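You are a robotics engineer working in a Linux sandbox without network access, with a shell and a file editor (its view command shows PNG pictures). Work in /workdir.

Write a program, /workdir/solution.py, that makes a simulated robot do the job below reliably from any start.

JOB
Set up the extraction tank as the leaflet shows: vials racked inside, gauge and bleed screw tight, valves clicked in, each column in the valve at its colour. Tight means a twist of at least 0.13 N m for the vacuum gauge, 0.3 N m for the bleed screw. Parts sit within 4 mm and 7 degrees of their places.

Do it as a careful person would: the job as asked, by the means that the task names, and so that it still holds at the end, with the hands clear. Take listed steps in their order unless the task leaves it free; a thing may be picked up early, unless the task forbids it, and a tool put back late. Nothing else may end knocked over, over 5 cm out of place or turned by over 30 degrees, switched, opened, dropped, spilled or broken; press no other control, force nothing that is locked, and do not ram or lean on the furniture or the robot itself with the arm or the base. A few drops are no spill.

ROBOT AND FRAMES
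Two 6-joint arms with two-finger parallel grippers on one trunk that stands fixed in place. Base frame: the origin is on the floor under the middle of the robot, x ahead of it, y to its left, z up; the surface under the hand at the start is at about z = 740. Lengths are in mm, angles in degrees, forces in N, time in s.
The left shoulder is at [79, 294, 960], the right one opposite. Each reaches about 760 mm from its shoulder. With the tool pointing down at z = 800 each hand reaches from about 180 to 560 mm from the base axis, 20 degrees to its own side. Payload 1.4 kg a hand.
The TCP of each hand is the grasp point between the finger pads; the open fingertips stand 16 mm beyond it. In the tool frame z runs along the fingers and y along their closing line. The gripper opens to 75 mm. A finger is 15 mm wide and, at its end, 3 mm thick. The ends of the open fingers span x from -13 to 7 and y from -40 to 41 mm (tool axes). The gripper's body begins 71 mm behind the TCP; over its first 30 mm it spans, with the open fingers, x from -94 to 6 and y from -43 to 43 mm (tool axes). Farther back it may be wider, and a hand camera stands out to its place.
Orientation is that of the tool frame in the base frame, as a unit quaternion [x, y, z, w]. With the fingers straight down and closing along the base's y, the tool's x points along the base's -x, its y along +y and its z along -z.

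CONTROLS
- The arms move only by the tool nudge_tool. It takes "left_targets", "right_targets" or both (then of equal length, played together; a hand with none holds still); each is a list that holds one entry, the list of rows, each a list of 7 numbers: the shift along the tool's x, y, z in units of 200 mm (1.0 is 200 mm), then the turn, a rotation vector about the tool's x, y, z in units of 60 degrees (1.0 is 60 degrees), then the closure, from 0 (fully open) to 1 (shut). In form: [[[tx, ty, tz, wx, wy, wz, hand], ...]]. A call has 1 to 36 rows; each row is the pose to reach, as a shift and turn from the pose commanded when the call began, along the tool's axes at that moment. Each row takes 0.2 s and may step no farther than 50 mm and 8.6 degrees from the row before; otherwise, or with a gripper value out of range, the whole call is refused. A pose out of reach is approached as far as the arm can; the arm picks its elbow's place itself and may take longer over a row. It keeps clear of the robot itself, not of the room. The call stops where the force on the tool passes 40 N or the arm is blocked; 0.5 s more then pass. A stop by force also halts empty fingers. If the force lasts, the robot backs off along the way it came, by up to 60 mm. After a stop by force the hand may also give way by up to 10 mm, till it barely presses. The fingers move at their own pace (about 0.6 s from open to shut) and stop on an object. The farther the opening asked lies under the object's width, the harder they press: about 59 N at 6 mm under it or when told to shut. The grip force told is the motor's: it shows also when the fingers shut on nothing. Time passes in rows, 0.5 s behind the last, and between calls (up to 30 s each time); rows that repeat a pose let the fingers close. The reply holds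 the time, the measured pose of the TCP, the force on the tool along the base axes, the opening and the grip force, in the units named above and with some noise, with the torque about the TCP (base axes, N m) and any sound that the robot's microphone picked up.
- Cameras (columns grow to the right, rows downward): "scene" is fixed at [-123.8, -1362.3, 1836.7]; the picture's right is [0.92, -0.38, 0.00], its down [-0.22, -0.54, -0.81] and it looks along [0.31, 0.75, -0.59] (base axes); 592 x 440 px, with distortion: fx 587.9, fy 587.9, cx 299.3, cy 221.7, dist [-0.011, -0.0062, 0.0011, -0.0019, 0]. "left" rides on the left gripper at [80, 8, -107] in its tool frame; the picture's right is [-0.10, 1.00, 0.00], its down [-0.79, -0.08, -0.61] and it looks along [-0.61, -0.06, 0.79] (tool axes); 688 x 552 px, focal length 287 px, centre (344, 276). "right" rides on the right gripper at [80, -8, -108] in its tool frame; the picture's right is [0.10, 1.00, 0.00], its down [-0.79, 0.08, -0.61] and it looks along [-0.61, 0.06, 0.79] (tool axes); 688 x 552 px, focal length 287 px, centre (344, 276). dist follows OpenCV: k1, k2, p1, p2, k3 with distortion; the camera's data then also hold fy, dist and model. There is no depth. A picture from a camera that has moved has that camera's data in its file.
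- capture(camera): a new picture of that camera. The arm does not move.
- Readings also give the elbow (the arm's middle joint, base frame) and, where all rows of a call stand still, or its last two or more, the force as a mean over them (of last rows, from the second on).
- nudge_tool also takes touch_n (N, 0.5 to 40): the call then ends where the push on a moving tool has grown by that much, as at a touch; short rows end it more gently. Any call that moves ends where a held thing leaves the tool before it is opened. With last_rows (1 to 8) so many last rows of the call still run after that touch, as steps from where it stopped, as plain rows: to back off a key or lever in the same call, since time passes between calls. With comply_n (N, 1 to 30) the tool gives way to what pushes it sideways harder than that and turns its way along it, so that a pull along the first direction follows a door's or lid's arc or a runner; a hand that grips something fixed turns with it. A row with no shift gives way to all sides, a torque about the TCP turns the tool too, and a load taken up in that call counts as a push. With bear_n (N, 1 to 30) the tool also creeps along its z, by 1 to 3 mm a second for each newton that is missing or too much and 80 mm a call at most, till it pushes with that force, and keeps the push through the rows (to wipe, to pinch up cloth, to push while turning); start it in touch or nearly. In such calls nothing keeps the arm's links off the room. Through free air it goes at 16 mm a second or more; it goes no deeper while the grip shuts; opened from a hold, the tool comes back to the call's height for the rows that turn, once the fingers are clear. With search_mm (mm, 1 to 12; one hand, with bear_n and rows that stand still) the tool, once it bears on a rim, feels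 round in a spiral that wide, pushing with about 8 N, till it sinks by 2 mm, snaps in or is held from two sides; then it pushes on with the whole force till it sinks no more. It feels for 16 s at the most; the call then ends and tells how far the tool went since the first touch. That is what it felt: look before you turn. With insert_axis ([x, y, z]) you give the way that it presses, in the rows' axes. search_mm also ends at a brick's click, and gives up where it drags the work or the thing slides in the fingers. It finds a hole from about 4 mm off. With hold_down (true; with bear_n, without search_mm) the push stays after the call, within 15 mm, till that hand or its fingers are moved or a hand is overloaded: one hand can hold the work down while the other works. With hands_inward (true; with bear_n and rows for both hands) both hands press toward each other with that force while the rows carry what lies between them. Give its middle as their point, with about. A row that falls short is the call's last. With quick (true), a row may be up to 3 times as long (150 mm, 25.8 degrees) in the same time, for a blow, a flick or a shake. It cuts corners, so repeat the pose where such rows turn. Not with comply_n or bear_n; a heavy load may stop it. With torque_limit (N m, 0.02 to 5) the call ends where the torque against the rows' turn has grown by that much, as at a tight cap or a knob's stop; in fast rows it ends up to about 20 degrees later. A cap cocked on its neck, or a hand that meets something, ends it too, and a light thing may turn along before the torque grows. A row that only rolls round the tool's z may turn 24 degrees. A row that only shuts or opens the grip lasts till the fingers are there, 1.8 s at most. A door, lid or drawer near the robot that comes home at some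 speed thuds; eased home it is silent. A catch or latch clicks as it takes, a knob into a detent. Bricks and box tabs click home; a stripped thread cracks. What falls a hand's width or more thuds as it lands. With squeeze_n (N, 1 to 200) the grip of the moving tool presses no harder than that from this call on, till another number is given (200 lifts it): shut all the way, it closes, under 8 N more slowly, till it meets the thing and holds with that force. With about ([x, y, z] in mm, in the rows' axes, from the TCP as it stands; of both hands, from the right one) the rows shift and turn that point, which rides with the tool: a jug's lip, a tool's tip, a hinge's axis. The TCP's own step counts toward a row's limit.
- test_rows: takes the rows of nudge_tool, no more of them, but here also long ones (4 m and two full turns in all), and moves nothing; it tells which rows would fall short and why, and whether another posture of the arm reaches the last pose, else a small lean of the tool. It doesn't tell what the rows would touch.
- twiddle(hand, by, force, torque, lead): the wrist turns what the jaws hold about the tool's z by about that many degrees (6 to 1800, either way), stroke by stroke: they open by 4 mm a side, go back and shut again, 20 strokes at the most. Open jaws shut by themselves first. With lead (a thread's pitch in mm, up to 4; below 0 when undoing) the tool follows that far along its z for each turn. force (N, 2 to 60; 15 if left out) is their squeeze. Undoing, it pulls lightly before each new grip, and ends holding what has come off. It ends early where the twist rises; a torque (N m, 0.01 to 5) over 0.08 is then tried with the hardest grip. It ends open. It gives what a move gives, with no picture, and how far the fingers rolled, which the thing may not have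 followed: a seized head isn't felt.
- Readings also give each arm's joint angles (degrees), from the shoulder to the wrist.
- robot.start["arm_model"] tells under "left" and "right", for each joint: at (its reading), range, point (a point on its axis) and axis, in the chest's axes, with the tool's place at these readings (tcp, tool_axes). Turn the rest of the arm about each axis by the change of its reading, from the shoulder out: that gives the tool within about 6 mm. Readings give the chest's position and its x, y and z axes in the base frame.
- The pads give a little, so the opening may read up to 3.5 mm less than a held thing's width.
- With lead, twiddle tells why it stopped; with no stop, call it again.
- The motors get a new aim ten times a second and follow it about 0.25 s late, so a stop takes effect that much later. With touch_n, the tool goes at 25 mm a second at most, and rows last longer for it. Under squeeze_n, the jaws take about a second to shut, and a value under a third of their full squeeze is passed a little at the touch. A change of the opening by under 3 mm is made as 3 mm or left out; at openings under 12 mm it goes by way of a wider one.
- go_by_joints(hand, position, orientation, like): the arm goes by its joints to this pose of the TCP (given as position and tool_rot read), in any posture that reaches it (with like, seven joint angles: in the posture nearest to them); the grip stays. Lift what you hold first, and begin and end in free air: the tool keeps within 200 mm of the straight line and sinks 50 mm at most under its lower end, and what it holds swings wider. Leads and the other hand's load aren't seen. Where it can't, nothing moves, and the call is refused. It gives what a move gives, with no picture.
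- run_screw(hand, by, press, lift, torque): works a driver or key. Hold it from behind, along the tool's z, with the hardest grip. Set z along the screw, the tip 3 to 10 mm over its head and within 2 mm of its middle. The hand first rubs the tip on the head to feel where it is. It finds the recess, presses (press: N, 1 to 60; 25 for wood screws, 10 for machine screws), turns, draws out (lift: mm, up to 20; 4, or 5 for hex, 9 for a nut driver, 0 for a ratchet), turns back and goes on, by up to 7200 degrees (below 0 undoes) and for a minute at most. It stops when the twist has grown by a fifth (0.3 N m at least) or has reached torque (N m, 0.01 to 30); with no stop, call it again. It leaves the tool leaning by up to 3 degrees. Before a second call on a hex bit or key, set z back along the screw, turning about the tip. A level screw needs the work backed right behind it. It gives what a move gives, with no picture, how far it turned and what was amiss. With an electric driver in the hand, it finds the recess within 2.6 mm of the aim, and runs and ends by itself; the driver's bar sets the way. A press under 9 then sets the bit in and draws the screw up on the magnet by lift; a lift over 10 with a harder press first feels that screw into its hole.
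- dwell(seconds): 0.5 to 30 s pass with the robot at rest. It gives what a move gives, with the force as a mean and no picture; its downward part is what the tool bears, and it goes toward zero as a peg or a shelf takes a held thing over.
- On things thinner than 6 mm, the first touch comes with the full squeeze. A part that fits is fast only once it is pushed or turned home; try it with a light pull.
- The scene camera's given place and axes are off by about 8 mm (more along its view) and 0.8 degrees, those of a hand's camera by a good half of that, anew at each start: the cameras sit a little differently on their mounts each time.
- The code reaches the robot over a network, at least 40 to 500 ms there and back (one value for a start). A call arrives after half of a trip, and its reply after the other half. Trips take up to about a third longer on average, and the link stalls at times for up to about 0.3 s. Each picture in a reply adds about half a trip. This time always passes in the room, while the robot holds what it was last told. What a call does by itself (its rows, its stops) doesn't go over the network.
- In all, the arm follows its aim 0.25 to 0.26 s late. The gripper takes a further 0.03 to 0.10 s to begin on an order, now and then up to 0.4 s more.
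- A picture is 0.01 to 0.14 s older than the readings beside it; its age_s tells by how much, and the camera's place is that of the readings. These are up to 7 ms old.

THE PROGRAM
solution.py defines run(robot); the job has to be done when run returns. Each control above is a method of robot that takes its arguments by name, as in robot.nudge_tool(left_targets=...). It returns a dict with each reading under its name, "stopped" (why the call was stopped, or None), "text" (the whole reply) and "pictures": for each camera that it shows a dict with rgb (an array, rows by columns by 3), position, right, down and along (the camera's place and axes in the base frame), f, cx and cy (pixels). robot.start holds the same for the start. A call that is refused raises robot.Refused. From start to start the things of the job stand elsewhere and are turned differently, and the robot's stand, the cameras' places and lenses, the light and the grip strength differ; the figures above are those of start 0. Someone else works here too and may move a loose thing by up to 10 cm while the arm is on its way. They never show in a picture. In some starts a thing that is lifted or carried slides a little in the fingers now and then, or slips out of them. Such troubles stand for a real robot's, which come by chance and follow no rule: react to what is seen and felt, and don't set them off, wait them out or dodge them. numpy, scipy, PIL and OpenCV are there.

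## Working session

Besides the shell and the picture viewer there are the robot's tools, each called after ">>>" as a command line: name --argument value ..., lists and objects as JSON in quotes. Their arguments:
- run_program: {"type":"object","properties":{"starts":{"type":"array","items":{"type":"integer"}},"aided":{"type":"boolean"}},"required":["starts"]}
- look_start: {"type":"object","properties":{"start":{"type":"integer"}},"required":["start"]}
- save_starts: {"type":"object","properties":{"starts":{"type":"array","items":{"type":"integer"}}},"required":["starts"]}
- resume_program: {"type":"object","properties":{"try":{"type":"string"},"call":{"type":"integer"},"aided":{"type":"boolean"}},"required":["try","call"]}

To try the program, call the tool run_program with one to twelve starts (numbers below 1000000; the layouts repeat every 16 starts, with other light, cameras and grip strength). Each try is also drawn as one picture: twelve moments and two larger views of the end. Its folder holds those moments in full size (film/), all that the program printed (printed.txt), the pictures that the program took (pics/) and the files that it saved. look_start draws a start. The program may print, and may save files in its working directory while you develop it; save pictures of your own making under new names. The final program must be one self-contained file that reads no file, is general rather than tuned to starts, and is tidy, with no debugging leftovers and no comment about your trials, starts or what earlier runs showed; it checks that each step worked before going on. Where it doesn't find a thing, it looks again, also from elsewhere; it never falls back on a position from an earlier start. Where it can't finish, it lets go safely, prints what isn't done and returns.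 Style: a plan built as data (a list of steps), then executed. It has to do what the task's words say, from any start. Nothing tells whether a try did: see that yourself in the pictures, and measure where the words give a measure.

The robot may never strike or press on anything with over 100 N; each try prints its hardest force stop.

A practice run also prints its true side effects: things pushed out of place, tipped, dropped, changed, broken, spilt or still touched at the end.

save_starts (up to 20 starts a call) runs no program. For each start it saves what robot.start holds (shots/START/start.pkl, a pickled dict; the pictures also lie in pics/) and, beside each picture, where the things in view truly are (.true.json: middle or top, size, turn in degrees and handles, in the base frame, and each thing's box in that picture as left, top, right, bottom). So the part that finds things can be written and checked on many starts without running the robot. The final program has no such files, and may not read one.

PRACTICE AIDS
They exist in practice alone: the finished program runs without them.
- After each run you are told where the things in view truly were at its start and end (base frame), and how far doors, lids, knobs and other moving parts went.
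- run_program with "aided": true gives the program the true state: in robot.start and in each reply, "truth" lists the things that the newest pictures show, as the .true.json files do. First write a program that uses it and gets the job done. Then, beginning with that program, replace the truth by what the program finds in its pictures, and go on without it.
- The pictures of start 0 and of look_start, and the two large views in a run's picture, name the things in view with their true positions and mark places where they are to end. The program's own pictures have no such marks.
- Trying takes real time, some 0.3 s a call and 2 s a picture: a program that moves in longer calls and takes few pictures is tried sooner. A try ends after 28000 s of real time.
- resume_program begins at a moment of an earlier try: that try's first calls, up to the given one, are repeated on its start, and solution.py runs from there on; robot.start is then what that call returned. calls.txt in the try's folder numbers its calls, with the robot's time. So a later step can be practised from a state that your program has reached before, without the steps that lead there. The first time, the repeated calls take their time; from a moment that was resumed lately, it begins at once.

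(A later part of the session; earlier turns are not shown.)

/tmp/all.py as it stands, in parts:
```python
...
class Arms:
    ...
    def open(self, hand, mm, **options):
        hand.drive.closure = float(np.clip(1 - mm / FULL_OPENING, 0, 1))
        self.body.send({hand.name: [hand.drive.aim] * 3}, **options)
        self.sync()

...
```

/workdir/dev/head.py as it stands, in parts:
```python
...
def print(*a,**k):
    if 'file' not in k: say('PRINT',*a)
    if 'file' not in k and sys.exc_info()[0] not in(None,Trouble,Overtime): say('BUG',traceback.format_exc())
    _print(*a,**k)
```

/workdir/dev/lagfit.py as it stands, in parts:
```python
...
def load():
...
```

View /workdir/runs/029_start112/film.png

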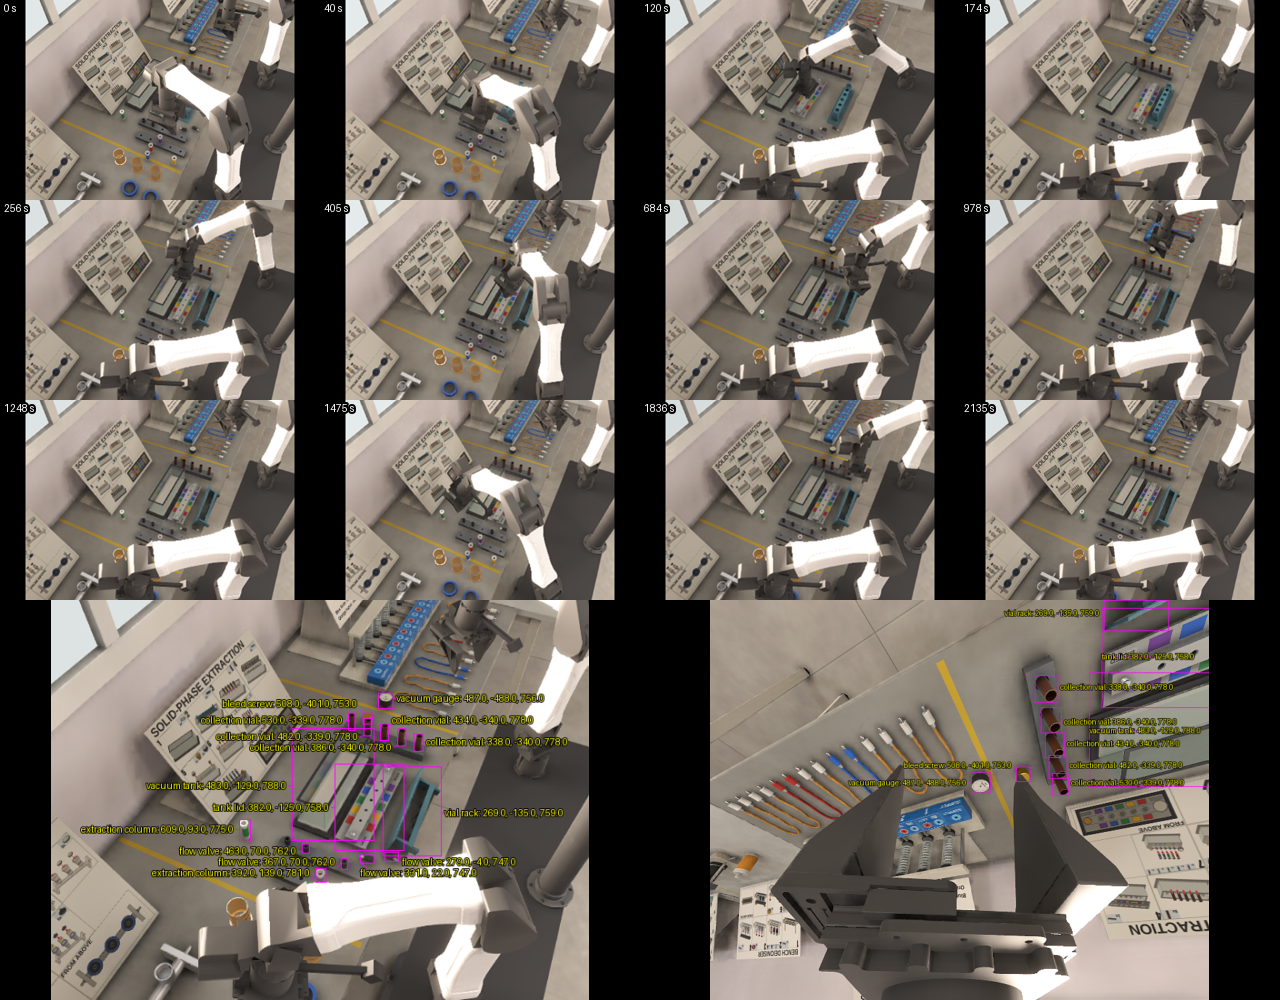

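```bash
cd /workdir; cat src/d_search.py
```

```text
# ---------------------------------------------------------------- finding things

def marks(tone, weight, x=(0,), y=(0,), z=(0,), beside=(0,)):
    """Points of a thing that show a tone (or, with a weight below zero, don't); beside is across the line of sight."""
    points = np.array([[a, b, c, d] for a in x for b in y for c in z for d in beside], float)
    return tone, weight, points


def both(*values):
    return [sign * value for value in values for sign in (-1, 1)]


def block_marks(tone, x, y, z):
    return [marks(tone, 1, both(x - 6, 0.62 * x, x / 5), both(y - 6), [z]),
            marks(tone, -0.6, both(x - 15, x / 3), both(y + 12), [z / 2]), marks(tone, -0.4, both(x + 12), both(6), [z / 2])]


MARKS = {
    "lid": [marks(colour, 0.2, [x - 5, x + 5], both(28), [12]) for x, colour in zip(SLOTS, COLOURS)],
    "rack": block_marks("teal", 121, 30, 3) + [marks("teal", 0.5, both(85, 51, 17), both(8), [52])],
    "tank": [marks("black", 0.6, both(135, 90, 30), both(45), [7]), marks("black", 0.4, both(126, 80, 30), both(35), [92]),
             marks("floor", 0.4, both(110, 60, 20), both(15), [13]), marks("black", -0.6, both(110, 60, 20), both(15), [13])],
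    "strip": block_marks("slate", 118, 16, 14) + [marks("black", 0.3, STORES, z=[14])],
    "tray": block_marks("slate", 118, 19, 24) + [marks("brown", 0.3, STORES, z=[30])],
    "vial": [marks("brown", 1, z=[30, 45, 58], beside=both(3)), marks("brown", -0.7, z=[30, 45, 58], beside=both(12)),
             marks("brown", -0.2, z=[82])],
    "gauge": [marks("white", 1, both(8), both(8), [33]), marks("brass", 0.5, z=[3], beside=both(4)),
              marks("black", 0.4, z=[20], beside=both(19)), marks("white", -0.7, z=[33], beside=both(23)),
              marks("black", -0.2, z=[20], beside=both(27))],
    "screw": [marks("brass", 1, z=[18, 26], beside=both(7)), marks("brass", -0.7, z=[18, 26], beside=both(18)),
              marks("brass", -0.4, z=[-18, 50])],
    "valve": [marks("black", 1, z=[15, 22, 28], beside=both(3.5)), marks("white", 0.6, z=[3, 7]),
              marks("black", -0.7, z=[15, 22, 28], beside=both(12)), marks("black", -0.25, z=[42]),
              marks("black", -0.25, z=[3]), marks("white", -0.6, z=[5], beside=both(8))],
    **{colour: [marks(colour, 1, z=[29, 38, 47], beside=both(3)), marks(colour, -0.6, z=[29, 47], beside=both(12)),
                marks(colour, -0.4, z=[12, 66]), marks("white", 0.3, z=[16, 62, 68])] for colour in COLOURS},
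}
TILTS = {"vial": [0, 0, 90], "valve": [90, 90, 0, 180], "gauge": [0, 0, 0, 54, 90, 180], "screw": [0, 0, 0, 74, 90, 180],
         **{colour: [0, 0, 90, 90, 55, 180] for colour in COLOURS}}
TELLTALES = {"lid": 5, "gauge": 2, "valve": 2}    # how many of a thing's first marks a search may start from
HOLDERS = {"strip": (5, 14), "tray": (5, 24)}     # the heights of a hole's floor and of its mouth
HOLDER_OF = {"vial": "tray", "valve": "strip", **dict.fromkeys(COLOURS, "strip")}
SLOPPY = {"black": 0.14, "white": 0.05, "floor": 0.02}
# The height that a thing is most nearly mirrored about, and the gain of support and the amount of edges that show it reversed.
ENDS = {"valve": (21, 0.17, 30), "screw": (13, 0.1, 40), **dict.fromkeys(COLOURS, (38.75, 0.035, 85))}


def is_reversible(kind, T):
    """Whether a thing with a frame might just as well be the other way round."""
    return kind == "screw" or kind in ENDS and abs(T[2, 2]) < 0.6


def end_for_end(kind):
    return frame([0, 0, 2 * ENDS[kind][0]], np.diag([1.0, -1.0, -1.0]))


def likeness(image, tone, gloss=0.0, ceiling=np.inf):
    """From 0 to 1: how much each pixel looks like a tone, in light or shade."""
    own = np.log(np.minimum(np.array(TONES[tone]) + gloss, ceiling) + 0.06).astype(np.float32)
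    logs = np.log(image + np.float32(0.06)) - own
    light = logs.mean(-1)
    hue = ((logs - light[..., None]) ** 2).sum(-1) / (0.012 + 0.4 * norm(own - own.mean()) + SLOPPY.get(tone, 0)) ** 2
    darker, lighter = {"black": (1.5, 0.22), "white": (0.17, 1.0), "slate": (0.5, 0.25), "floor": (0.2, 0.3)}.get(tone, (0.7, 0.4))
    return np.exp(-0.5 * (hue + (light / np.where(light < 0, darker, lighter)) ** 2))


class Relief:
    """How high over the bench something can rest at each place: on top of some things, or else at a given level."""

    def __init__(self, things, level=0.0):
        self.heights = np.full((100, 200), level)
        for thing in things:
            cloud = apply(thing.pose(), thing.shape.cloud)
            np.maximum.at(self.heights, self.cells(cloud[:, :2]), cloud[:, 2] - BENCH)
        raised = self.heights[self.heights > 3]
        self.levels = raised if len(raised) else [level]

    def cells(self, places):
        return tuple(np.clip(places / 10 + [0, 100], 0, [99, 199]).astype(int).T)

    def __call__(self, places):
        return self.heights[self.cells(places)]


def enlarged(coarse):
    return cv2.resize(coarse, None, fx=COARSE, fy=COARSE, interpolation=cv2.INTER_NEAREST)


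class Search:
    """Looks for things in several pictures by scoring a great many poses."""

    def __init__(self, belief, views, relief=None):
        self.belief, self.views, self.relief = belief, views, relief
        self.eyes = [view.eye() for view in views]
        self.random = np.random.default_rng(0)
        self.maps = {}
        self.covers = [belief.rendering(view) for view in views]

    def map(self, k, tone):
        """Likeness to a tone; not a number where a known thing accounts for that tone."""
        if (k, tone) not in self.maps:
            depth, colour, _ = self.covers[k]
            known = cv2.dilate((np.isfinite(depth) & (likeness(colour, tone) > 0.3)).astype(np.uint8), np.ones((2, 2)))
            view, glosses = self.views[k], (0, 0.22) if tone in COLOURS else (0,)
            like = np.max([likeness(view.image, tone, gloss, view.ceiling) for gloss in glosses], 0).astype(np.float16)
            like[enlarged(known) > 0] = np.nan
            self.maps[k, tone] = like
        return self.maps[k, tone]

    def holes(self, kind):
        """Where a thing of a kind could stand in a holder."""
        holders = [thing for thing in self.belief.known() if thing.kind == HOLDER_OF.get(kind)]
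        return [apply(holder.pose(), [x, 0, 0])[:2] for holder in holders for x in STORES]

    def frames(self, kind, poses):
        """Places, axes and hidden heights for rows of x and y of the middle, heading and tilt."""
        shape, levels = SHAPES[kind], np.zeros((len(poses), 2))
        if self.relief is not None:
            ahead = shape.half[0] * np.c_[np.cos(np.radians(poses[:, 2])), np.sin(np.radians(poses[:, 2]))] * (shape.radius > 60)
            levels[:, 0] = np.max([self.relief(poses[:, :2] + share * ahead) for share in (-0.8, -0.4, 0, 0.4, 0.8)], 0)
        for hole in self.holes(kind):
            levels[(np.linalg.norm(poses[:, :2] - hole, axis=1) < 5) & (poses[:, 3] == 0)] = HOLDERS[HOLDER_OF[kind]]
        R = Rotation.from_euler("ZY", poses[:, 2:], degrees=True).as_matrix()
        lowest = (R[:, 2] @ shape.extremes.T).min(1)
        return np.c_[poses[:, :2] - (R @ shape.centre)[:, :2], BENCH + levels[:, 0] - lowest], R, levels[:, 1]

    def score(self, kind, poses):
        places, R, hidden = self.frames(kind, poses)
        total, count = np.zeros(len(poses)), np.zeros(len(poses))
        local = np.vstack([points for _, _, points in MARKS[kind]])
        centres = (places[:, None] + local[:, :3] @ R.transpose(0, 2, 1)).astype(np.float32)
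        for k, (view, eye) in enumerate(zip(self.views, self.eyes)):
            beside = unit(np.cross(R[:, :, 2], places - eye[:3, 3])).astype(np.float32)
            pixels, ahead = view.project(eye.astype(np.float32), centres + local[:, 3:].astype(np.float32) * beside[:, None])
            u, v = np.clip(pixels + 0.5, 0, view.size - 1).astype(int).transpose(2, 0, 1)
            shown = view.inside(pixels) & (ahead[..., 2] > 40) & (self.covers[k][0][v // COARSE, u // COARSE] > ahead[..., 2] - 6)
            shown &= centres[..., 2] > BENCH + hidden[:, None]
            first, worth, seen = 0, 0, 0
            for tone, weight, points in MARKS[kind]:
                part = slice(first, first + len(points))
                first = part.stop
                like = self.map(k, tone)[v[:, part], u[:, part]].astype(np.float32)
                valid = shown[:, part] & ~np.isnan(like)
                worth = worth + weight * np.where(valid, like - 0.25 * (weight > 0), 0).mean(1)
                seen = seen + (weight > 0) * weight * valid.mean(1)
            total += np.maximum(worth, -0.1)
            count += seen
        return total / (count + 0.8)

    def seeds(self, kind, count, zone):
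        """Random poses that each bring one of the thing's marks onto a pixel of its tone."""
        poses = []
        for k, (view, eye) in enumerate(zip(self.views, self.eyes)):
            tone, _, points = MARKS[kind][k % TELLTALES.get(kind, 1)]
            v, u = np.nonzero((self.map(k, tone) > 0.45) & (enlarged(self.covers[k][0]) > 130))
            if len(u):
                pick = self.random.integers(len(u), size=4 * count // len(self.views))
                rays = view.rays(eye, np.c_[u[pick], v[pick]])
                tries = np.c_[np.zeros((len(pick), 2)), self.random.uniform(-180, 180, len(pick)),
                              self.random.choice(TILTS.get(kind, [0]), len(pick))]
                tries[::2, 2] = 90 * np.round(tries[::2, 2] / 90) + wrap(tries[::2, 2], 90) / 4
                places, R, _ = self.frames(kind, tries)
                mark = places + np.einsum("nij,nj->ni", R, points[self.random.integers(len(points), size=len(pick)), :3])
                if self.relief is not None:
                    mark[:, 2] += self.random.choice(self.relief.levels, len(pick)) - self.relief(tries[:, :2])
                reach = (mark[:, 2] - eye[2, 3]) / np.minimum(rays[:, 2], -1e-3)
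                tries[:, :2] = eye[:2, 3] + reach[:, None] * rays[:, :2] - mark[:, :2]
                poses.append(tries[zone(tries[:, :2]) & (reach < 650)])
        poses = np.vstack(poses + [np.zeros((0, 4))])
        crowd = np.unique(poses[:, :2] // 12, axis=0, return_inverse=True, return_counts=True)
        return poses[np.argsort(self.random.random(len(poses)) * crowd[2][crowd[1].ravel()] ** 0.7)[:count]]

    def varied(self, kind, poses, mm):
        """Poses near the given ones; when the scatter is wide, some small things get another way to rest."""
        shape, count = SHAPES[kind], len(poses)
        poses, noise = poses.copy(), self.random.normal(size=(count, 5)) * mm
        if mm > 3 and shape.radius < 60:
            poses[::2, 2:] = np.c_[self.random.uniform(-180, 180, count), self.random.choice(TILTS.get(kind, [0]), count)][::2]
        along = np.radians(poses[:, 2])
        poses[:, :2] += noise[:, :2] + 2 * (shape.radius > 60) * noise[:, 4:] * np.c_[np.cos(along), np.sin(along)]
        poses[:, 2] += noise[:, 2] * 60 / shape.radius
        poses[:, 3] += noise[:, 3] * 30 / shape.radius * (poses[:, 3] % 180 > 0)
        return poses

    def hunches(self, kind, best):
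        """Poses worth a try even if they score poorly: a holder one hole along from its best ones, a small thing in a hole."""
        if kind in HOLDERS:
            return [pose + np.r_[shift * spin(pose[2])[:2, 0], 0, 0] for pose in best[:4] for shift in both(STORES[3])]
        return [np.r_[hole, 0, 0] for hole in self.holes(kind)]

    def candidates(self, kind, wanted, zone):
        """The best poses at places apart from each other."""
        shape = SHAPES[kind]
        poses = self.seeds(kind, 3000 + 250 * wanted, zone)
        if not len(poses):
            return []
        scores = self.score(kind, poses)
        for mm in (6, 5, 4, 3, 2, 1.4, 1):
            order = np.argsort(-scores)
            poses, scores = poses[order], scores[order]
            free, groups = np.ones(len(poses), bool), []
            while free.any() and len(groups) < (3 if mm > 4 else 1) * wanted:
                offsets = poses[:, :2] - poses[free.argmax(), :2]
                if shape.radius > 60:
                    offsets = offsets @ spin(poses[free.argmax(), 2])[:2, :2] * [0.12, 0.6]
                near = free & (np.linalg.norm(offsets, axis=1) < 13 + 0.2 * shape.radius * (shape.radius < 60))
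                near &= (poses[:, 3] == 0) == (poses[free.argmax(), 3] == 0)
                groups.append(np.resize(np.flatnonzero(near)[:6], 60 if mm > 4 else 150))
                free &= ~near
            tries = self.varied(kind, poses[np.concatenate(groups)], mm)
            poses, scores = np.vstack([poses, tries]), np.r_[scores, self.score(kind, tries)]
        poses = poses[[group[0] for group in groups]]
        poses = np.vstack([poses, [pose for pose in self.hunches(kind, poses) if zone(pose[None, :2])[0]] or poses[:0]])
        return [(score, frame(place, R), hidden)
                for k, (score, place, R, hidden) in enumerate(zip(self.score(kind, poses), *self.frames(kind, poses)))
                if score > (0.03 if k < len(groups) else -0.05)]

    def verify(self, kind, T, hidden):
        """Fits the edges in the nearest pictures; gives the thing and the share of its edges that are there."""
        thing = Thing(kind, None)
        thing.local, thing.sunk_to = T, BENCH + hidden + 1
        lengthwise = np.r_[T[:3, 0] * 8 * (kind in HOLDERS), 0, 0, 0]
        doubt, fits = resting_doubt(thing, 3) + np.outer(lengthwise, lengthwise), []
        middle = apply(T, thing.shape.centre)
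        for k in np.argsort([norm(eye[:3, 3] - middle) for eye in self.eyes]):
            view = self.views[k]
            self.belief.advance(view.readings)
            fit = Fit(view, thing, thing.local, doubt + self.belief.slack(view.hand, middle), self.belief.scene())
            if fit.amount > 5:
                fits.append(fit)
                if fit.support > 0.5:
                    gain = doubt @ np.linalg.inv(doubt + self.belief.slack(view.hand, middle) + 1e-9 * np.eye(6))
                    thing.local = twisted(thing.local, gain @ fit.moved, apply(thing.local, thing.shape.centre))
                    doubt = doubt - gain @ (doubt - np.linalg.inv(np.linalg.inv(fit.doubt) + fit.weight) @ gain.T)
                    doubt = (doubt + doubt.T) / 2
            if len(fits) == 4:
                break
        return thing, sum(fit.amount * fit.support for fit in fits) / (sum(fit.amount for fit in fits) + 6)

    def starts(self, kind, T, thorough):
        """Frames to fit a candidate from: either way round if that is in doubt, and a lying valve at any heading."""
        starts = [T, T @ end_for_end(kind)] if is_reversible(kind, T) else [T]
        if thorough and kind == "valve" and len(starts) > 1:
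            poses = np.array([[*apply(T, SHAPES[kind].centre)[:2], heading(T[:3, 2]) + angle, 90] for angle in range(0, 360, 30)])
            starts += [frame(place, R) for place, R, _ in zip(*self.frames(kind, poses))]
            starts += [turned(starts[2], apply(starts[2], 5 * UP), angle) for angle in both(12, 24, 36)]
        return starts

    def find(self, wanted, zone, thorough):
        """For counts of kinds, the best things that don't overlap; a thorough search tries more of them and asks for less."""
        rated = []
        for kind, count in wanted.items():
            for rank, (score, T, hidden) in enumerate(self.candidates(kind, 2 * count + (22 if thorough else 2), zone)):
                thing, support = max((self.verify(kind, start, hidden) for start in self.starts(kind, T, thorough and rank < 8)),
                                     key=lambda pair: pair[1])
                cloud = apply(thing.local, thing.shape.cloud)
                cloud = cloud[cloud[:, 2] > thing.sunk_to]
                room = np.min([np.full(len(cloud), -0.5)] + [other.shape.distance(apply(inverse(other.pose()), cloud))
                                                             for other in self.belief.known()], 0)
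                support += 0.08 * (hidden > 0) - 0.05 * (0.25 < abs(thing.local[2, 2]) < 0.98) + 0.5 * (score - 0.15) * thing.big
                support -= 0.03 * max(-room.min() - 2, 0) + 2 * max(np.mean(room < -0.5) - 0.1, 0)
                if support > (0.46 - 0.08 * thing.big if thorough else 0.62 - 0.12 * thing.big):
                    rated.append((support + (1.0 if thorough else 0.5) * score, thing))
        found = []
        for _, thing in sorted(rated, key=lambda pair: -pair[0]):
            apart = all(other.shape.distance(apply(inverse(other.pose()), thing.middle()[None]))[0] > 1
                        for other in found + self.belief.known() if other.kind not in ("tank", "rack"))
            if apart and sum(other.kind == thing.kind for other in found) < wanted[thing.kind]:
                found.append(thing)
        return found


def resting_doubt(thing, mm, share=1.0):
    """How unsure the pose is of a thing that lies, is perched or stands in a holder or on the bench; share scales all but its place."""
    lowest = apply(thing.pose(), thing.shape.extremes)[:, 2].min()
    if lowest > max(BENCH + 4, thing.sunk_to):
        return spread([mm, mm, 4 * share], [6 * share, 6 * share, 60 * mm / thing.shape.radius])
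    if abs(thing.pose()[2, 2]) < 0.98:
        return spread([mm, mm, 1.5 * share], [5 * share, 5 * share, 60 * mm / thing.shape.radius])
    if thing.sunk_to > BENCH + 5:
        return spread([mm, mm, 0.5 * share], [1.5 * share, 1.5 * share, 1])
    return spread([mm, mm, 0.3 * share], [0.15 * share, 0.15 * share, 40 * mm / thing.shape.radius])
```

```bash
cd /workdir; export OPENBLAS_NUM_THREADS=1; python - <<'E'
import glob,json,os,cv2,numpy as np
d='runs/029_start112/pics/'
t=[]
for n in ('118_right','123_right','133_right','135_right','137_right','140_right','142_right','144_right','147_right'):
    f=d+n+'.png'; c=json.load(open(f[:-4]+'.json'))
    print(n,np.round(c['position']),np.round(c['along'],2))
    im=cv2.resize(cv2.imread(f)[::-1,::-1],(458,368)).copy(); cv2.putText(im,n,(3,14),0,.5,(0,255,255),1); t.append(im)
cv2.imwrite('v/a.png',np.vstack([np.hstack(t[i:i+3]) for i in range(0,len(t),3)]))
E
sed -n 60,300p src/c_sight.py
```

```text
118_right [ 306. -246.  942.] [-0.04  0.79 -0.61]
123_right [ 308. -248.  914.] [-0.05  0.79 -0.61]
133_right [ 316.  -21. 1073.] [ 0.3  -0.71 -0.64]
135_right [ 270. -190. 1117.] [ 0.64  0.42 -0.65]
137_right [ 438. -244. 1061.] [-0.52  0.62 -0.59]
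140_right [ 123.  -82. 1003.] [ 0.77 -0.16 -0.62]
142_right [ 176. -210. 1010.] [ 0.56  0.52 -0.65]
144_right [ 285. -295.  996.] [-0.08  0.81 -0.58]
147_right [ 259. -410.  993.] [ 0.76  0.06 -0.65]
    points = np.outer([-1, 1], [thing.shape.half[0], 0, 0]) if thing.big else [sunk * UP]
    errors = apply(T, points) - apply(S, points)
    return np.linalg.norm(errors[:, :2], axis=1).max(), errors[:, 2].max(), np.degrees(np.arccos(np.clip(T[:3, 2] @ S[:3, 2], -1, 1)))


def is_in(thing, seat):
    beside, above, lean = offset_from(thing, seat)
    if seat.host is None:
        return beside < 18 and above < 8 and lean < 30
    return beside < 3.5 + (2 if thing.big else seat.depth / 30) and -5 < above < seat.slack and lean < 12


class Hand:
    """The true tool frame of an arm. Its errors: 6 joint offsets, 6 of play, 2 of sag and 5 of the shoulder's place."""

    def __init__(self, drive, slot):
        self.drive, self.name, self.chain, self.slot = drive, drive.name, drive.chain, slot
        self.side = 1 if self.name == "left" else -1
        self.errors = np.r_[np.zeros(12), SAG, np.zeros(5)]
        self.q, self.opening = drive.q, drive.opening
        self.parent = self.camera = self.held = self.gripped = self.source = self.grey = None
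        self.kind, self.lost = "hand", False
        self.cache = (None, None)

    @property
    def shape(self):
        return gripper(round(self.opening), self.side, True)

    def holds(self):
        return self.held is not None and self.opening > 0.65 * self.gripped

    def effects(self, q):
        torques = self.chain.weight_torques(q)
        return np.c_[np.eye(6), np.eye(6), torques * [0, 1, 1, 0, 0, 0], torques * [0, 0, 0, 1, 1, 1]]

    def base(self):
        return twisted(np.eye(4), np.r_[self.errors[14:], 0], self.chain.points[0])

    def forward(self, q):
        """The true tool frame and joint axes for a reading."""
        T, points, axes = self.chain.forward(q + self.effects(q) @ self.errors[:14])
        base = self.base()
        return base @ T, apply(base, points), axes @ base[:3, :3].T

    def solve(self, T, exact=True):
        """The reading at which the tool truly has a frame; None if it is out of reach."""
        true = self.chain.solve(inverse(self.base()) @ T)
        if true is None:
            return None
        q = true - self.errors[:6]
        if exact:
            q = true - self.effects(q) @ self.errors[:14]
        return q if self.leeway(q) > 0 else None

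    def leeway(self, q):
        """How many degrees the tightest joint has left, as it is read and as it truly stands."""
        offsets = self.errors[:6]
        return np.degrees(min((q + np.minimum(offsets, 0) - self.chain.low - STAY_OFF).min(),
                              (self.chain.high - STAY_OFF * [1, 1, 0, 1, 1, 1] - q - np.maximum(offsets, 0)).min()))

    def trunk_room(self, q, opening=40):
        """How far the hand keeps from the robot's body, both truly and as the robot reckons."""
        corners = gripper(round(opening), self.side).extremes
        return TRUNK.distance(np.vstack([apply(T, corners) for T in (self.forward(q)[0], self.chain.forward(q)[0])])).min()

    def state(self):
        key = self.q.tobytes() + self.errors.tobytes()
        if key != self.cache[0]:
            self.cache = key, self.forward(self.q)
        return self.cache[1]

    def pose(self):
        return self.state()[0]

    def root(self):
        return self

    def twists(self):
        _, points, axes = self.state()
        J = np.zeros((6, UNKNOWNS))
        J[:, self.slot] = np.c_[np.vstack([np.cross(points, axes).T, axes.T]) @ self.effects(self.q),
                                carried(-points[0])[:, :5]]
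        return J

    def correct(self, step):
        self.errors = self.errors + step


ARM_ERRORS = 19
UNKNOWNS = 2 * ARM_ERRORS + 6 * 26
COARSE = 4                                        # pixels to one of a rendering
SHADOW = 0.68                                     # how bright the bench is right beside a small thing
PLAY = np.radians([0.07, 0.06, 0.08, 0.12, 0.1, 0.1])
STAY_OFF = np.radians([2, 2, 10, 1.5, 20, 1.5])    # from the joints' ends and from singular postures
SAG = np.radians([0.03, 0.45])                    # per N m, of the big and of the small joints


def carried(offset):
    """Takes a twist to a point that lies at an offset from its own."""
    M = np.eye(6)
    M[:3, 3:] = np.cross(offset, np.eye(3))
    return M


def twisted(T, twist, centre):
    R = turn(twist[3:])
    return frame(centre + twist[:3] + R @ (T[:3, 3] - centre), R @ T[:3, :3])


def turned(T, centre, degrees):
    """A frame turned about the upright through a point."""
    return twisted(T, np.r_[0, 0, 0, np.radians(degrees) * UP], centre)


def spread(mm, degrees):
    """Covariance of a twist from its standard deviations along and about each axis."""
    return np.diag(np.r_[np.broadcast_to(mm, 3), np.radians(np.broadcast_to(degrees, 3))] ** 2)


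class Belief:
    """A Kalman filter over the arms' errors, the cameras' mounts and the poses of all parts."""

    def __init__(self, body, pictures):
        self.cov = np.zeros((UNKNOWNS, UNKNOWNS))
        self.hands = {name: Hand(drive, slice(ARM_ERRORS * k, ARM_ERRORS * (k + 1)))
                      for k, (name, drive) in enumerate(body.drives.items())}
        self.things = []
        self.area = None                          # the corners of the part of the bench that the job takes up
        self.edge = None                          # the x from which on the bench is sure to bear
        self.snags = []                           # tool frames on the way to which a hand was held up
        for name, hand in self.hands.items():
            picture = pictures[name]
            axes = Rotation.from_matrix(np.c_[picture["right"], picture["down"], picture["along"]]).as_matrix()
            hand.camera = self.add("camera")
            hand.camera.local, hand.camera.parent = inverse(hand.drive.told) @ frame(picture["position"], axes), hand
        self.forget_arms()

    def add(self, kind):
        first = 2 * ARM_ERRORS + 6 * len(self.things)
        self.things.append(Thing(kind, slice(first, first + 6)))
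        return self.things[-1]

    def known(self):
        return [thing for thing in self.things if thing.shape and not thing.root().lost]

    def lose(self, thing):
        thing.local, thing.parent, thing.lost = thing.pose(), None, True

    def forget(self, thing):
        thing.local, thing.parent, thing.lost = None, None, True
        self.reset(thing, 0.0)

    def other(self, hand):
        return self.hands["right" if hand.name == "left" else "left"]

    def reset(self, block, cov):
        self.cov[block.slot, :] = self.cov[:, block.slot] = 0
        self.cov[block.slot, block.slot] = cov

    def forget_arms(self):
        for hand in self.hands.values():
            self.reset(hand, np.diag(np.r_[np.radians([0.8, 0.8, 0.8, 2.8, 1.6, 2.2]), PLAY, 0.6 * SAG,
                                           13, 4, 4, np.radians([0.4, 0.8])] ** 2))
            self.reset(hand.camera, spread([6, 5, 7], 0.6))

    def put(self, thing, T, cov, parent=None, pivot=None):
        """Sets a pose anew; cov is about the pivot and along the parent's axes."""
        thing.local, thing.parent, thing.lost = T if parent is None else inverse(parent.pose()) @ T, parent, False
        thing.misses = 0
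        self.reset(thing, 0.0)
        self.loosen(thing, cov, thing.middle() if pivot is None else pivot)

    def loosen(self, thing, cov, pivot):
        R = np.eye(3) if thing.parent is None else thing.parent.pose()[:3, :3]
        M = carried((thing.pose()[:3, 3] - pivot) @ R)
        self.cov[thing.slot, thing.slot] += M @ cov @ M.T

    def advance(self, readings):
        """Takes new joint readings and openings; the play fades with the way gone."""
        for name, (q, opening) in readings.items():
            hand = self.hands[name]
            kept = np.exp(-np.abs(q - hand.q).max() / 0.5)
            play = slice(hand.slot.start + 6, hand.slot.start + 12)
            self.cov[play, :] *= kept
            self.cov[:, play] *= kept
            self.cov[play, play] += np.diag(PLAY ** 2 * (1 - kept ** 2))
            hand.errors = hand.errors * np.r_[np.ones(6), np.full(6, kept), np.ones(7)]
            hand.q, hand.opening = q, opening

    def link(self, thing, seer):
        """How a thing's middle moves against another frame with each uncertain number."""
        return carried(apply(thing.pose(), thing.shape.centre)) @ (thing.twists() - seer.twists())

    def doubt(self, thing, seer):
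        H = self.link(thing, seer)
        return H @ self.cov @ H.T

    def slack(self, hand, point):
        """How unsure it is where a point by the known things lies, as a hand's camera sees it."""
        anchors = [thing.twists() for thing in self.known() if thing.parent is None][:1]
        H = carried(point) @ (hand.camera.twists() - sum(anchors))
        return H @ self.cov @ H.T

    def scene(self, *without):
        things = self.known() + list(self.hands.values())
        return [(thing.shape, thing.pose()) for thing in things if thing not in without] + [(TRUNK, np.eye(4))]

    def rendering(self, view):
        """Coarse pictures of the depth, the colour and the number of the known things in a view."""
        self.advance(view.readings)
        eye = view.hand.camera.pose()
        grid = np.dstack(np.meshgrid(*(np.arange(0, n, COARSE) + (COARSE - 1) / 2 for n in view.size)))
        rays = view.rays(eye, grid.reshape(-1, 2))
        reach, colour, owner = cast(self.scene(), eye[:3, 3], rays)
        depth = (reach * (rays @ eye[:3, 2])).astype(np.float32).reshape(grid.shape[:2])
        near = cv2.erode(depth, np.ones((5, 5)))
        return np.where(near < 135, near, depth), colour.reshape(*depth.shape, 3).astype(np.float32), owner.reshape(depth.shape)

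    def misfit(self, fit):
        """The twist from where a fit saw its thing to where it is believed to be."""
        now, seen = fit.thing.pose(), fit.camera.pose() @ fit.relative
        centre = fit.thing.shape.centre
        return np.r_[apply(now, centre) - apply(seen, centre), turn_of(now[:3, :3] @ seen[:3, :3].T)]

    def surprise(self, fit):
        """Squared Mahalanobis distance between a fit and the belief."""
        weight, pull = fit.information()
        pull = pull - weight @ self.misfit(fit)
        return float(pull @ np.linalg.pinv(weight + weight @ self.doubt(fit.thing, fit.camera) @ weight, 1e-13) @ pull)

    def update(self, fit):
        total = np.zeros(UNKNOWNS)
        for _ in range(4):
            weight, pull = fit.information()
            H = self.link(fit.thing, fit.camera)
            gain = self.cov @ H.T @ np.linalg.inv(np.eye(6) + weight @ H @ self.cov @ H.T)
            step = gain @ (pull - weight @ (self.misfit(fit) - H @ total)) - total
            total += step
            for block in [*self.hands.values(), *self.things]:
                if block.parent is not None or block.shape is not None and step[block.slot].any():
                    block.correct(step[block.slot])
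```

View /workdir/v/a.png

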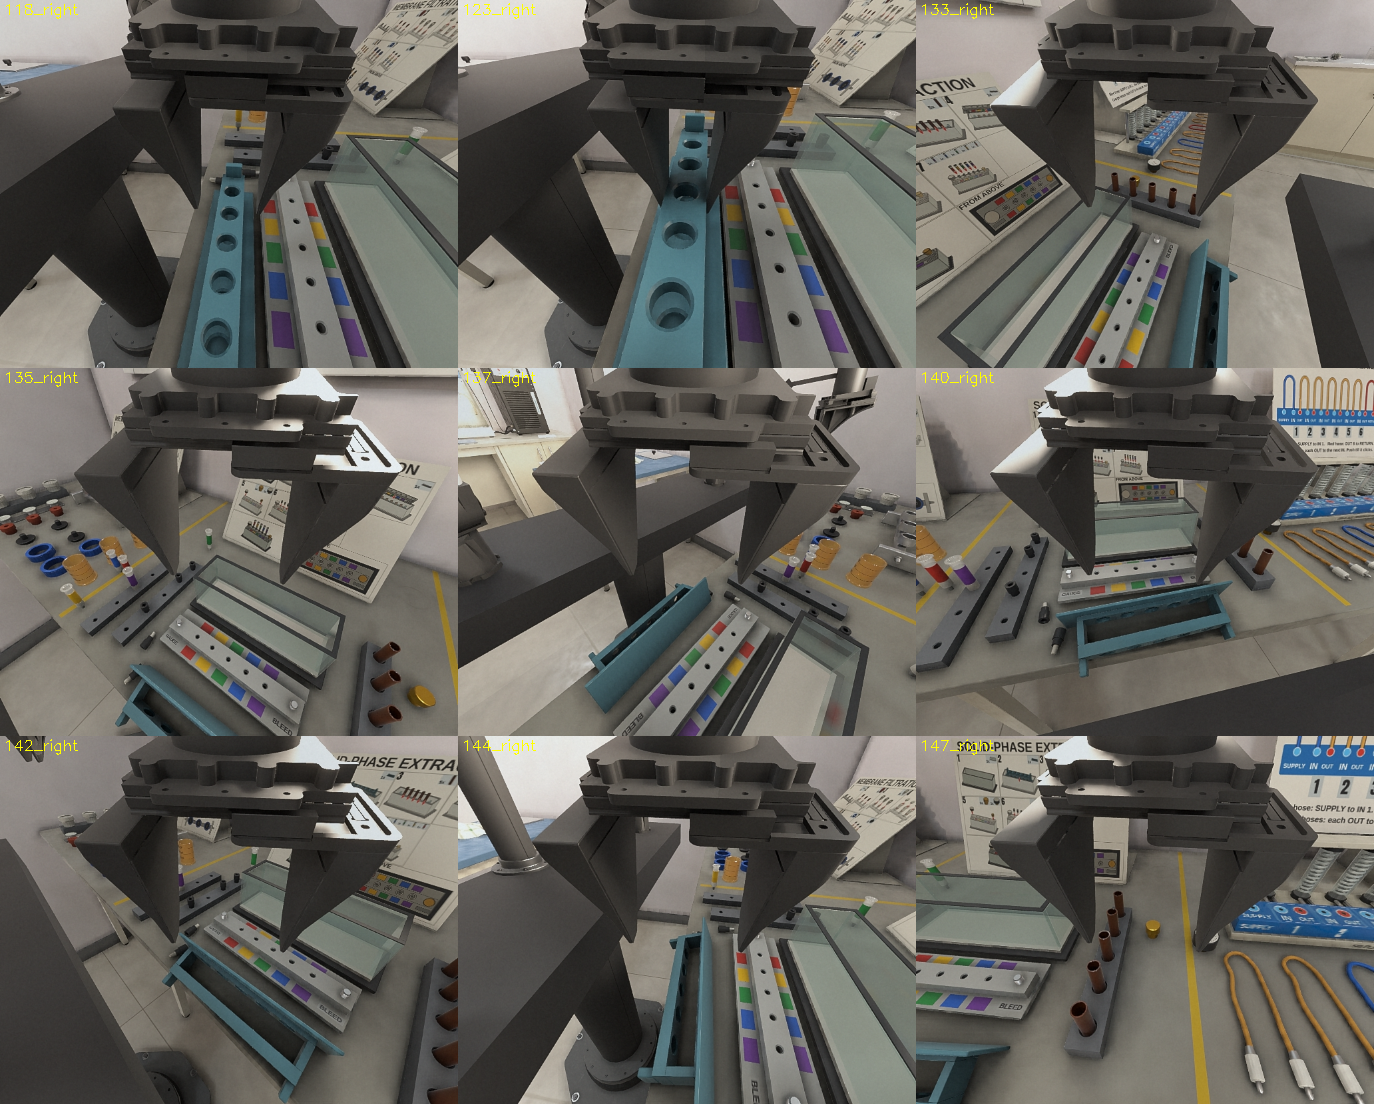

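```bash
cd /workdir; md5sum solution.py old/final_v25.py; export OPENBLAS_NUM_THREADS=1; python dev/endsheet.py 029_start120:398,-85 029_start129:420,-247 029_start130:429,-19 029_start134:416,-140 029_start139:422,-129 029_start121:409,-52 029_start168:398,-92 029_start163:405,-19 029_start172:414,-142 029_start174:425,-175 029_start191:430,-79; ls -la v/a.png; cat dev/endsheet.py; cat dev/vialsheet.py
```

```text
350773ead7739c61f22f0464d9fd7cda  solution.py
350773ead7739c61f22f0464d9fd7cda  old/final_v25.py
-rw-r--r-- 1 agent agent 1883057 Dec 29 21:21 v/a.png
"""last hand pictures of runs, cropped round the lid: args run:x,y ..."""
import sys,glob,json,os,cv2,numpy as np
out=[]
for a in sys.argv[1:]:
    run,xy=a.split(':'); P=np.array([*map(float,xy.split(',')),865])
    fs=sorted((f for f in glob.glob(f'/workdir/runs/{run}/pics/*.png') if 'scene' not in f),key=lambda f:int(os.path.basename(f).split('_')[0]))[-4:]
    best=None
    for f in fs:
        c=json.load(open(f[:-4]+'.json')); im=cv2.imread(f); R=np.array([c['right'],c['down'],c['along']]); C=np.array(c['position']); f_=c.get('f',c.get('fx'))
        K=np.array([[f_,0,c['cx']],[0,f_,c['cy']],[0,0,1]])
        z=(P-C)/np.linalg.norm(P-C); x=np.array([0,-1.,0]); x-=z*(x@z); x/=np.linalg.norm(x); V=np.array([x,np.cross(z,x),z]); F=1.35*np.linalg.norm(P-C)
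        H=K@R@V.T@np.linalg.inv([[F,0,210],[0,F,130],[0,0,1]])
        w=cv2.warpPerspective(im,H,(420,260),flags=cv2.WARP_INVERSE_MAP|cv2.INTER_CUBIC)
        s=(w.max(2)>75).mean()+.35*z[0]-.3*abs(z[1])
        if best is None or s>best[0]: best=s,w
    w=best[1]; cv2.putText(w,run,(3,14),0,.5,(0,255,255),1); out.append(w)
while len(out)%3: out.append(out[0]*0)
cv2.imwrite('/workdir/v/a.png',np.vstack([np.hstack(out[i:i+3]) for i in range(0,len(out),3)]))
"""the open tank just before the lid goes on: args run:x,y ..."""
import sys,glob,json,os,cv2,numpy as np
out=[]
def cam(f):
    c=json.load(open(f[:-4]+'.json')); R=np.array([c['right'],c['down'],c['along']]); f_=c.get('f',c.get('fx'))
    return np.array([[f_,0,c['cx']],[0,f_,c['cy']],[0,0,1]]),R,np.array(c['position'])
def warp(f,P):
    K,R,C=cam(f)
    z=(P-C)/np.linalg.norm(P-C); x=np.array([0,-1.,0]); x-=z*(x@z); x/=np.linalg.norm(x); V=np.array([x,np.cross(z,x),z]); F=1.35*np.linalg.norm(P-C)
    H=K@R@V.T@np.linalg.inv([[F,0,210],[0,F,110],[0,0,1]])
    return cv2.warpPerspective(cv2.imread(f),H,(420,220),flags=cv2.WARP_INVERSE_MAP|cv2.INTER_CUBIC),z,R[2]@z,np.linalg.norm(P-C)
for a in sys.argv[1:]:
    run,xy=a.split(':'); P=np.array([*map(float,xy.split(',')),830])
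    fs=sorted((f for f in glob.glob(f'/workdir/runs/{run}/pics/*.png') if 'scene' not in f),key=lambda f:int(os.path.basename(f).split('_')[0]))
    last=[]
    for f in fs:
        K,R,C=cam(f); d=P-C
        if np.linalg.norm(d)>330 or R[2]@d/np.linalg.norm(d)<.85: continue
        w,z,_,_=warp(f,P); hsv=cv2.cvtColor(w[70:150,100:320],cv2.COLOR_BGR2HSV)
        red=((hsv[...,1]>130)&(hsv[...,2]>70)&((hsv[...,0]<8)|(hsv[...,0]>172))).sum()
        teal=((hsv[...,0]>88)&(hsv[...,0]<106)&(hsv[...,1]>95)&(hsv[...,2]>50)).sum()
        if teal>2200 and z[2]<-.6: last.append((f,w,z))
    # the last run of open-tank views in the first 65 % of the try
    last=[l for l in last if fs.index(l[0])<.65*len(fs)][-3:]
    f,w,z=max(last,key=lambda l:(l[1].max(2)>75).mean()-.3*abs(l[2][1]))
    cv2.putText(w,run+' '+os.path.basename(f),(3,14),0,.5,(0,255,255),1); out.append(w)
while len(out)%3: out.append(out[0]*0)
cv2.imwrite('/workdir/v/a.png',np.vstack([np.hstack(out[i:i+3]) for i in range(0,len(out),3)]))
```

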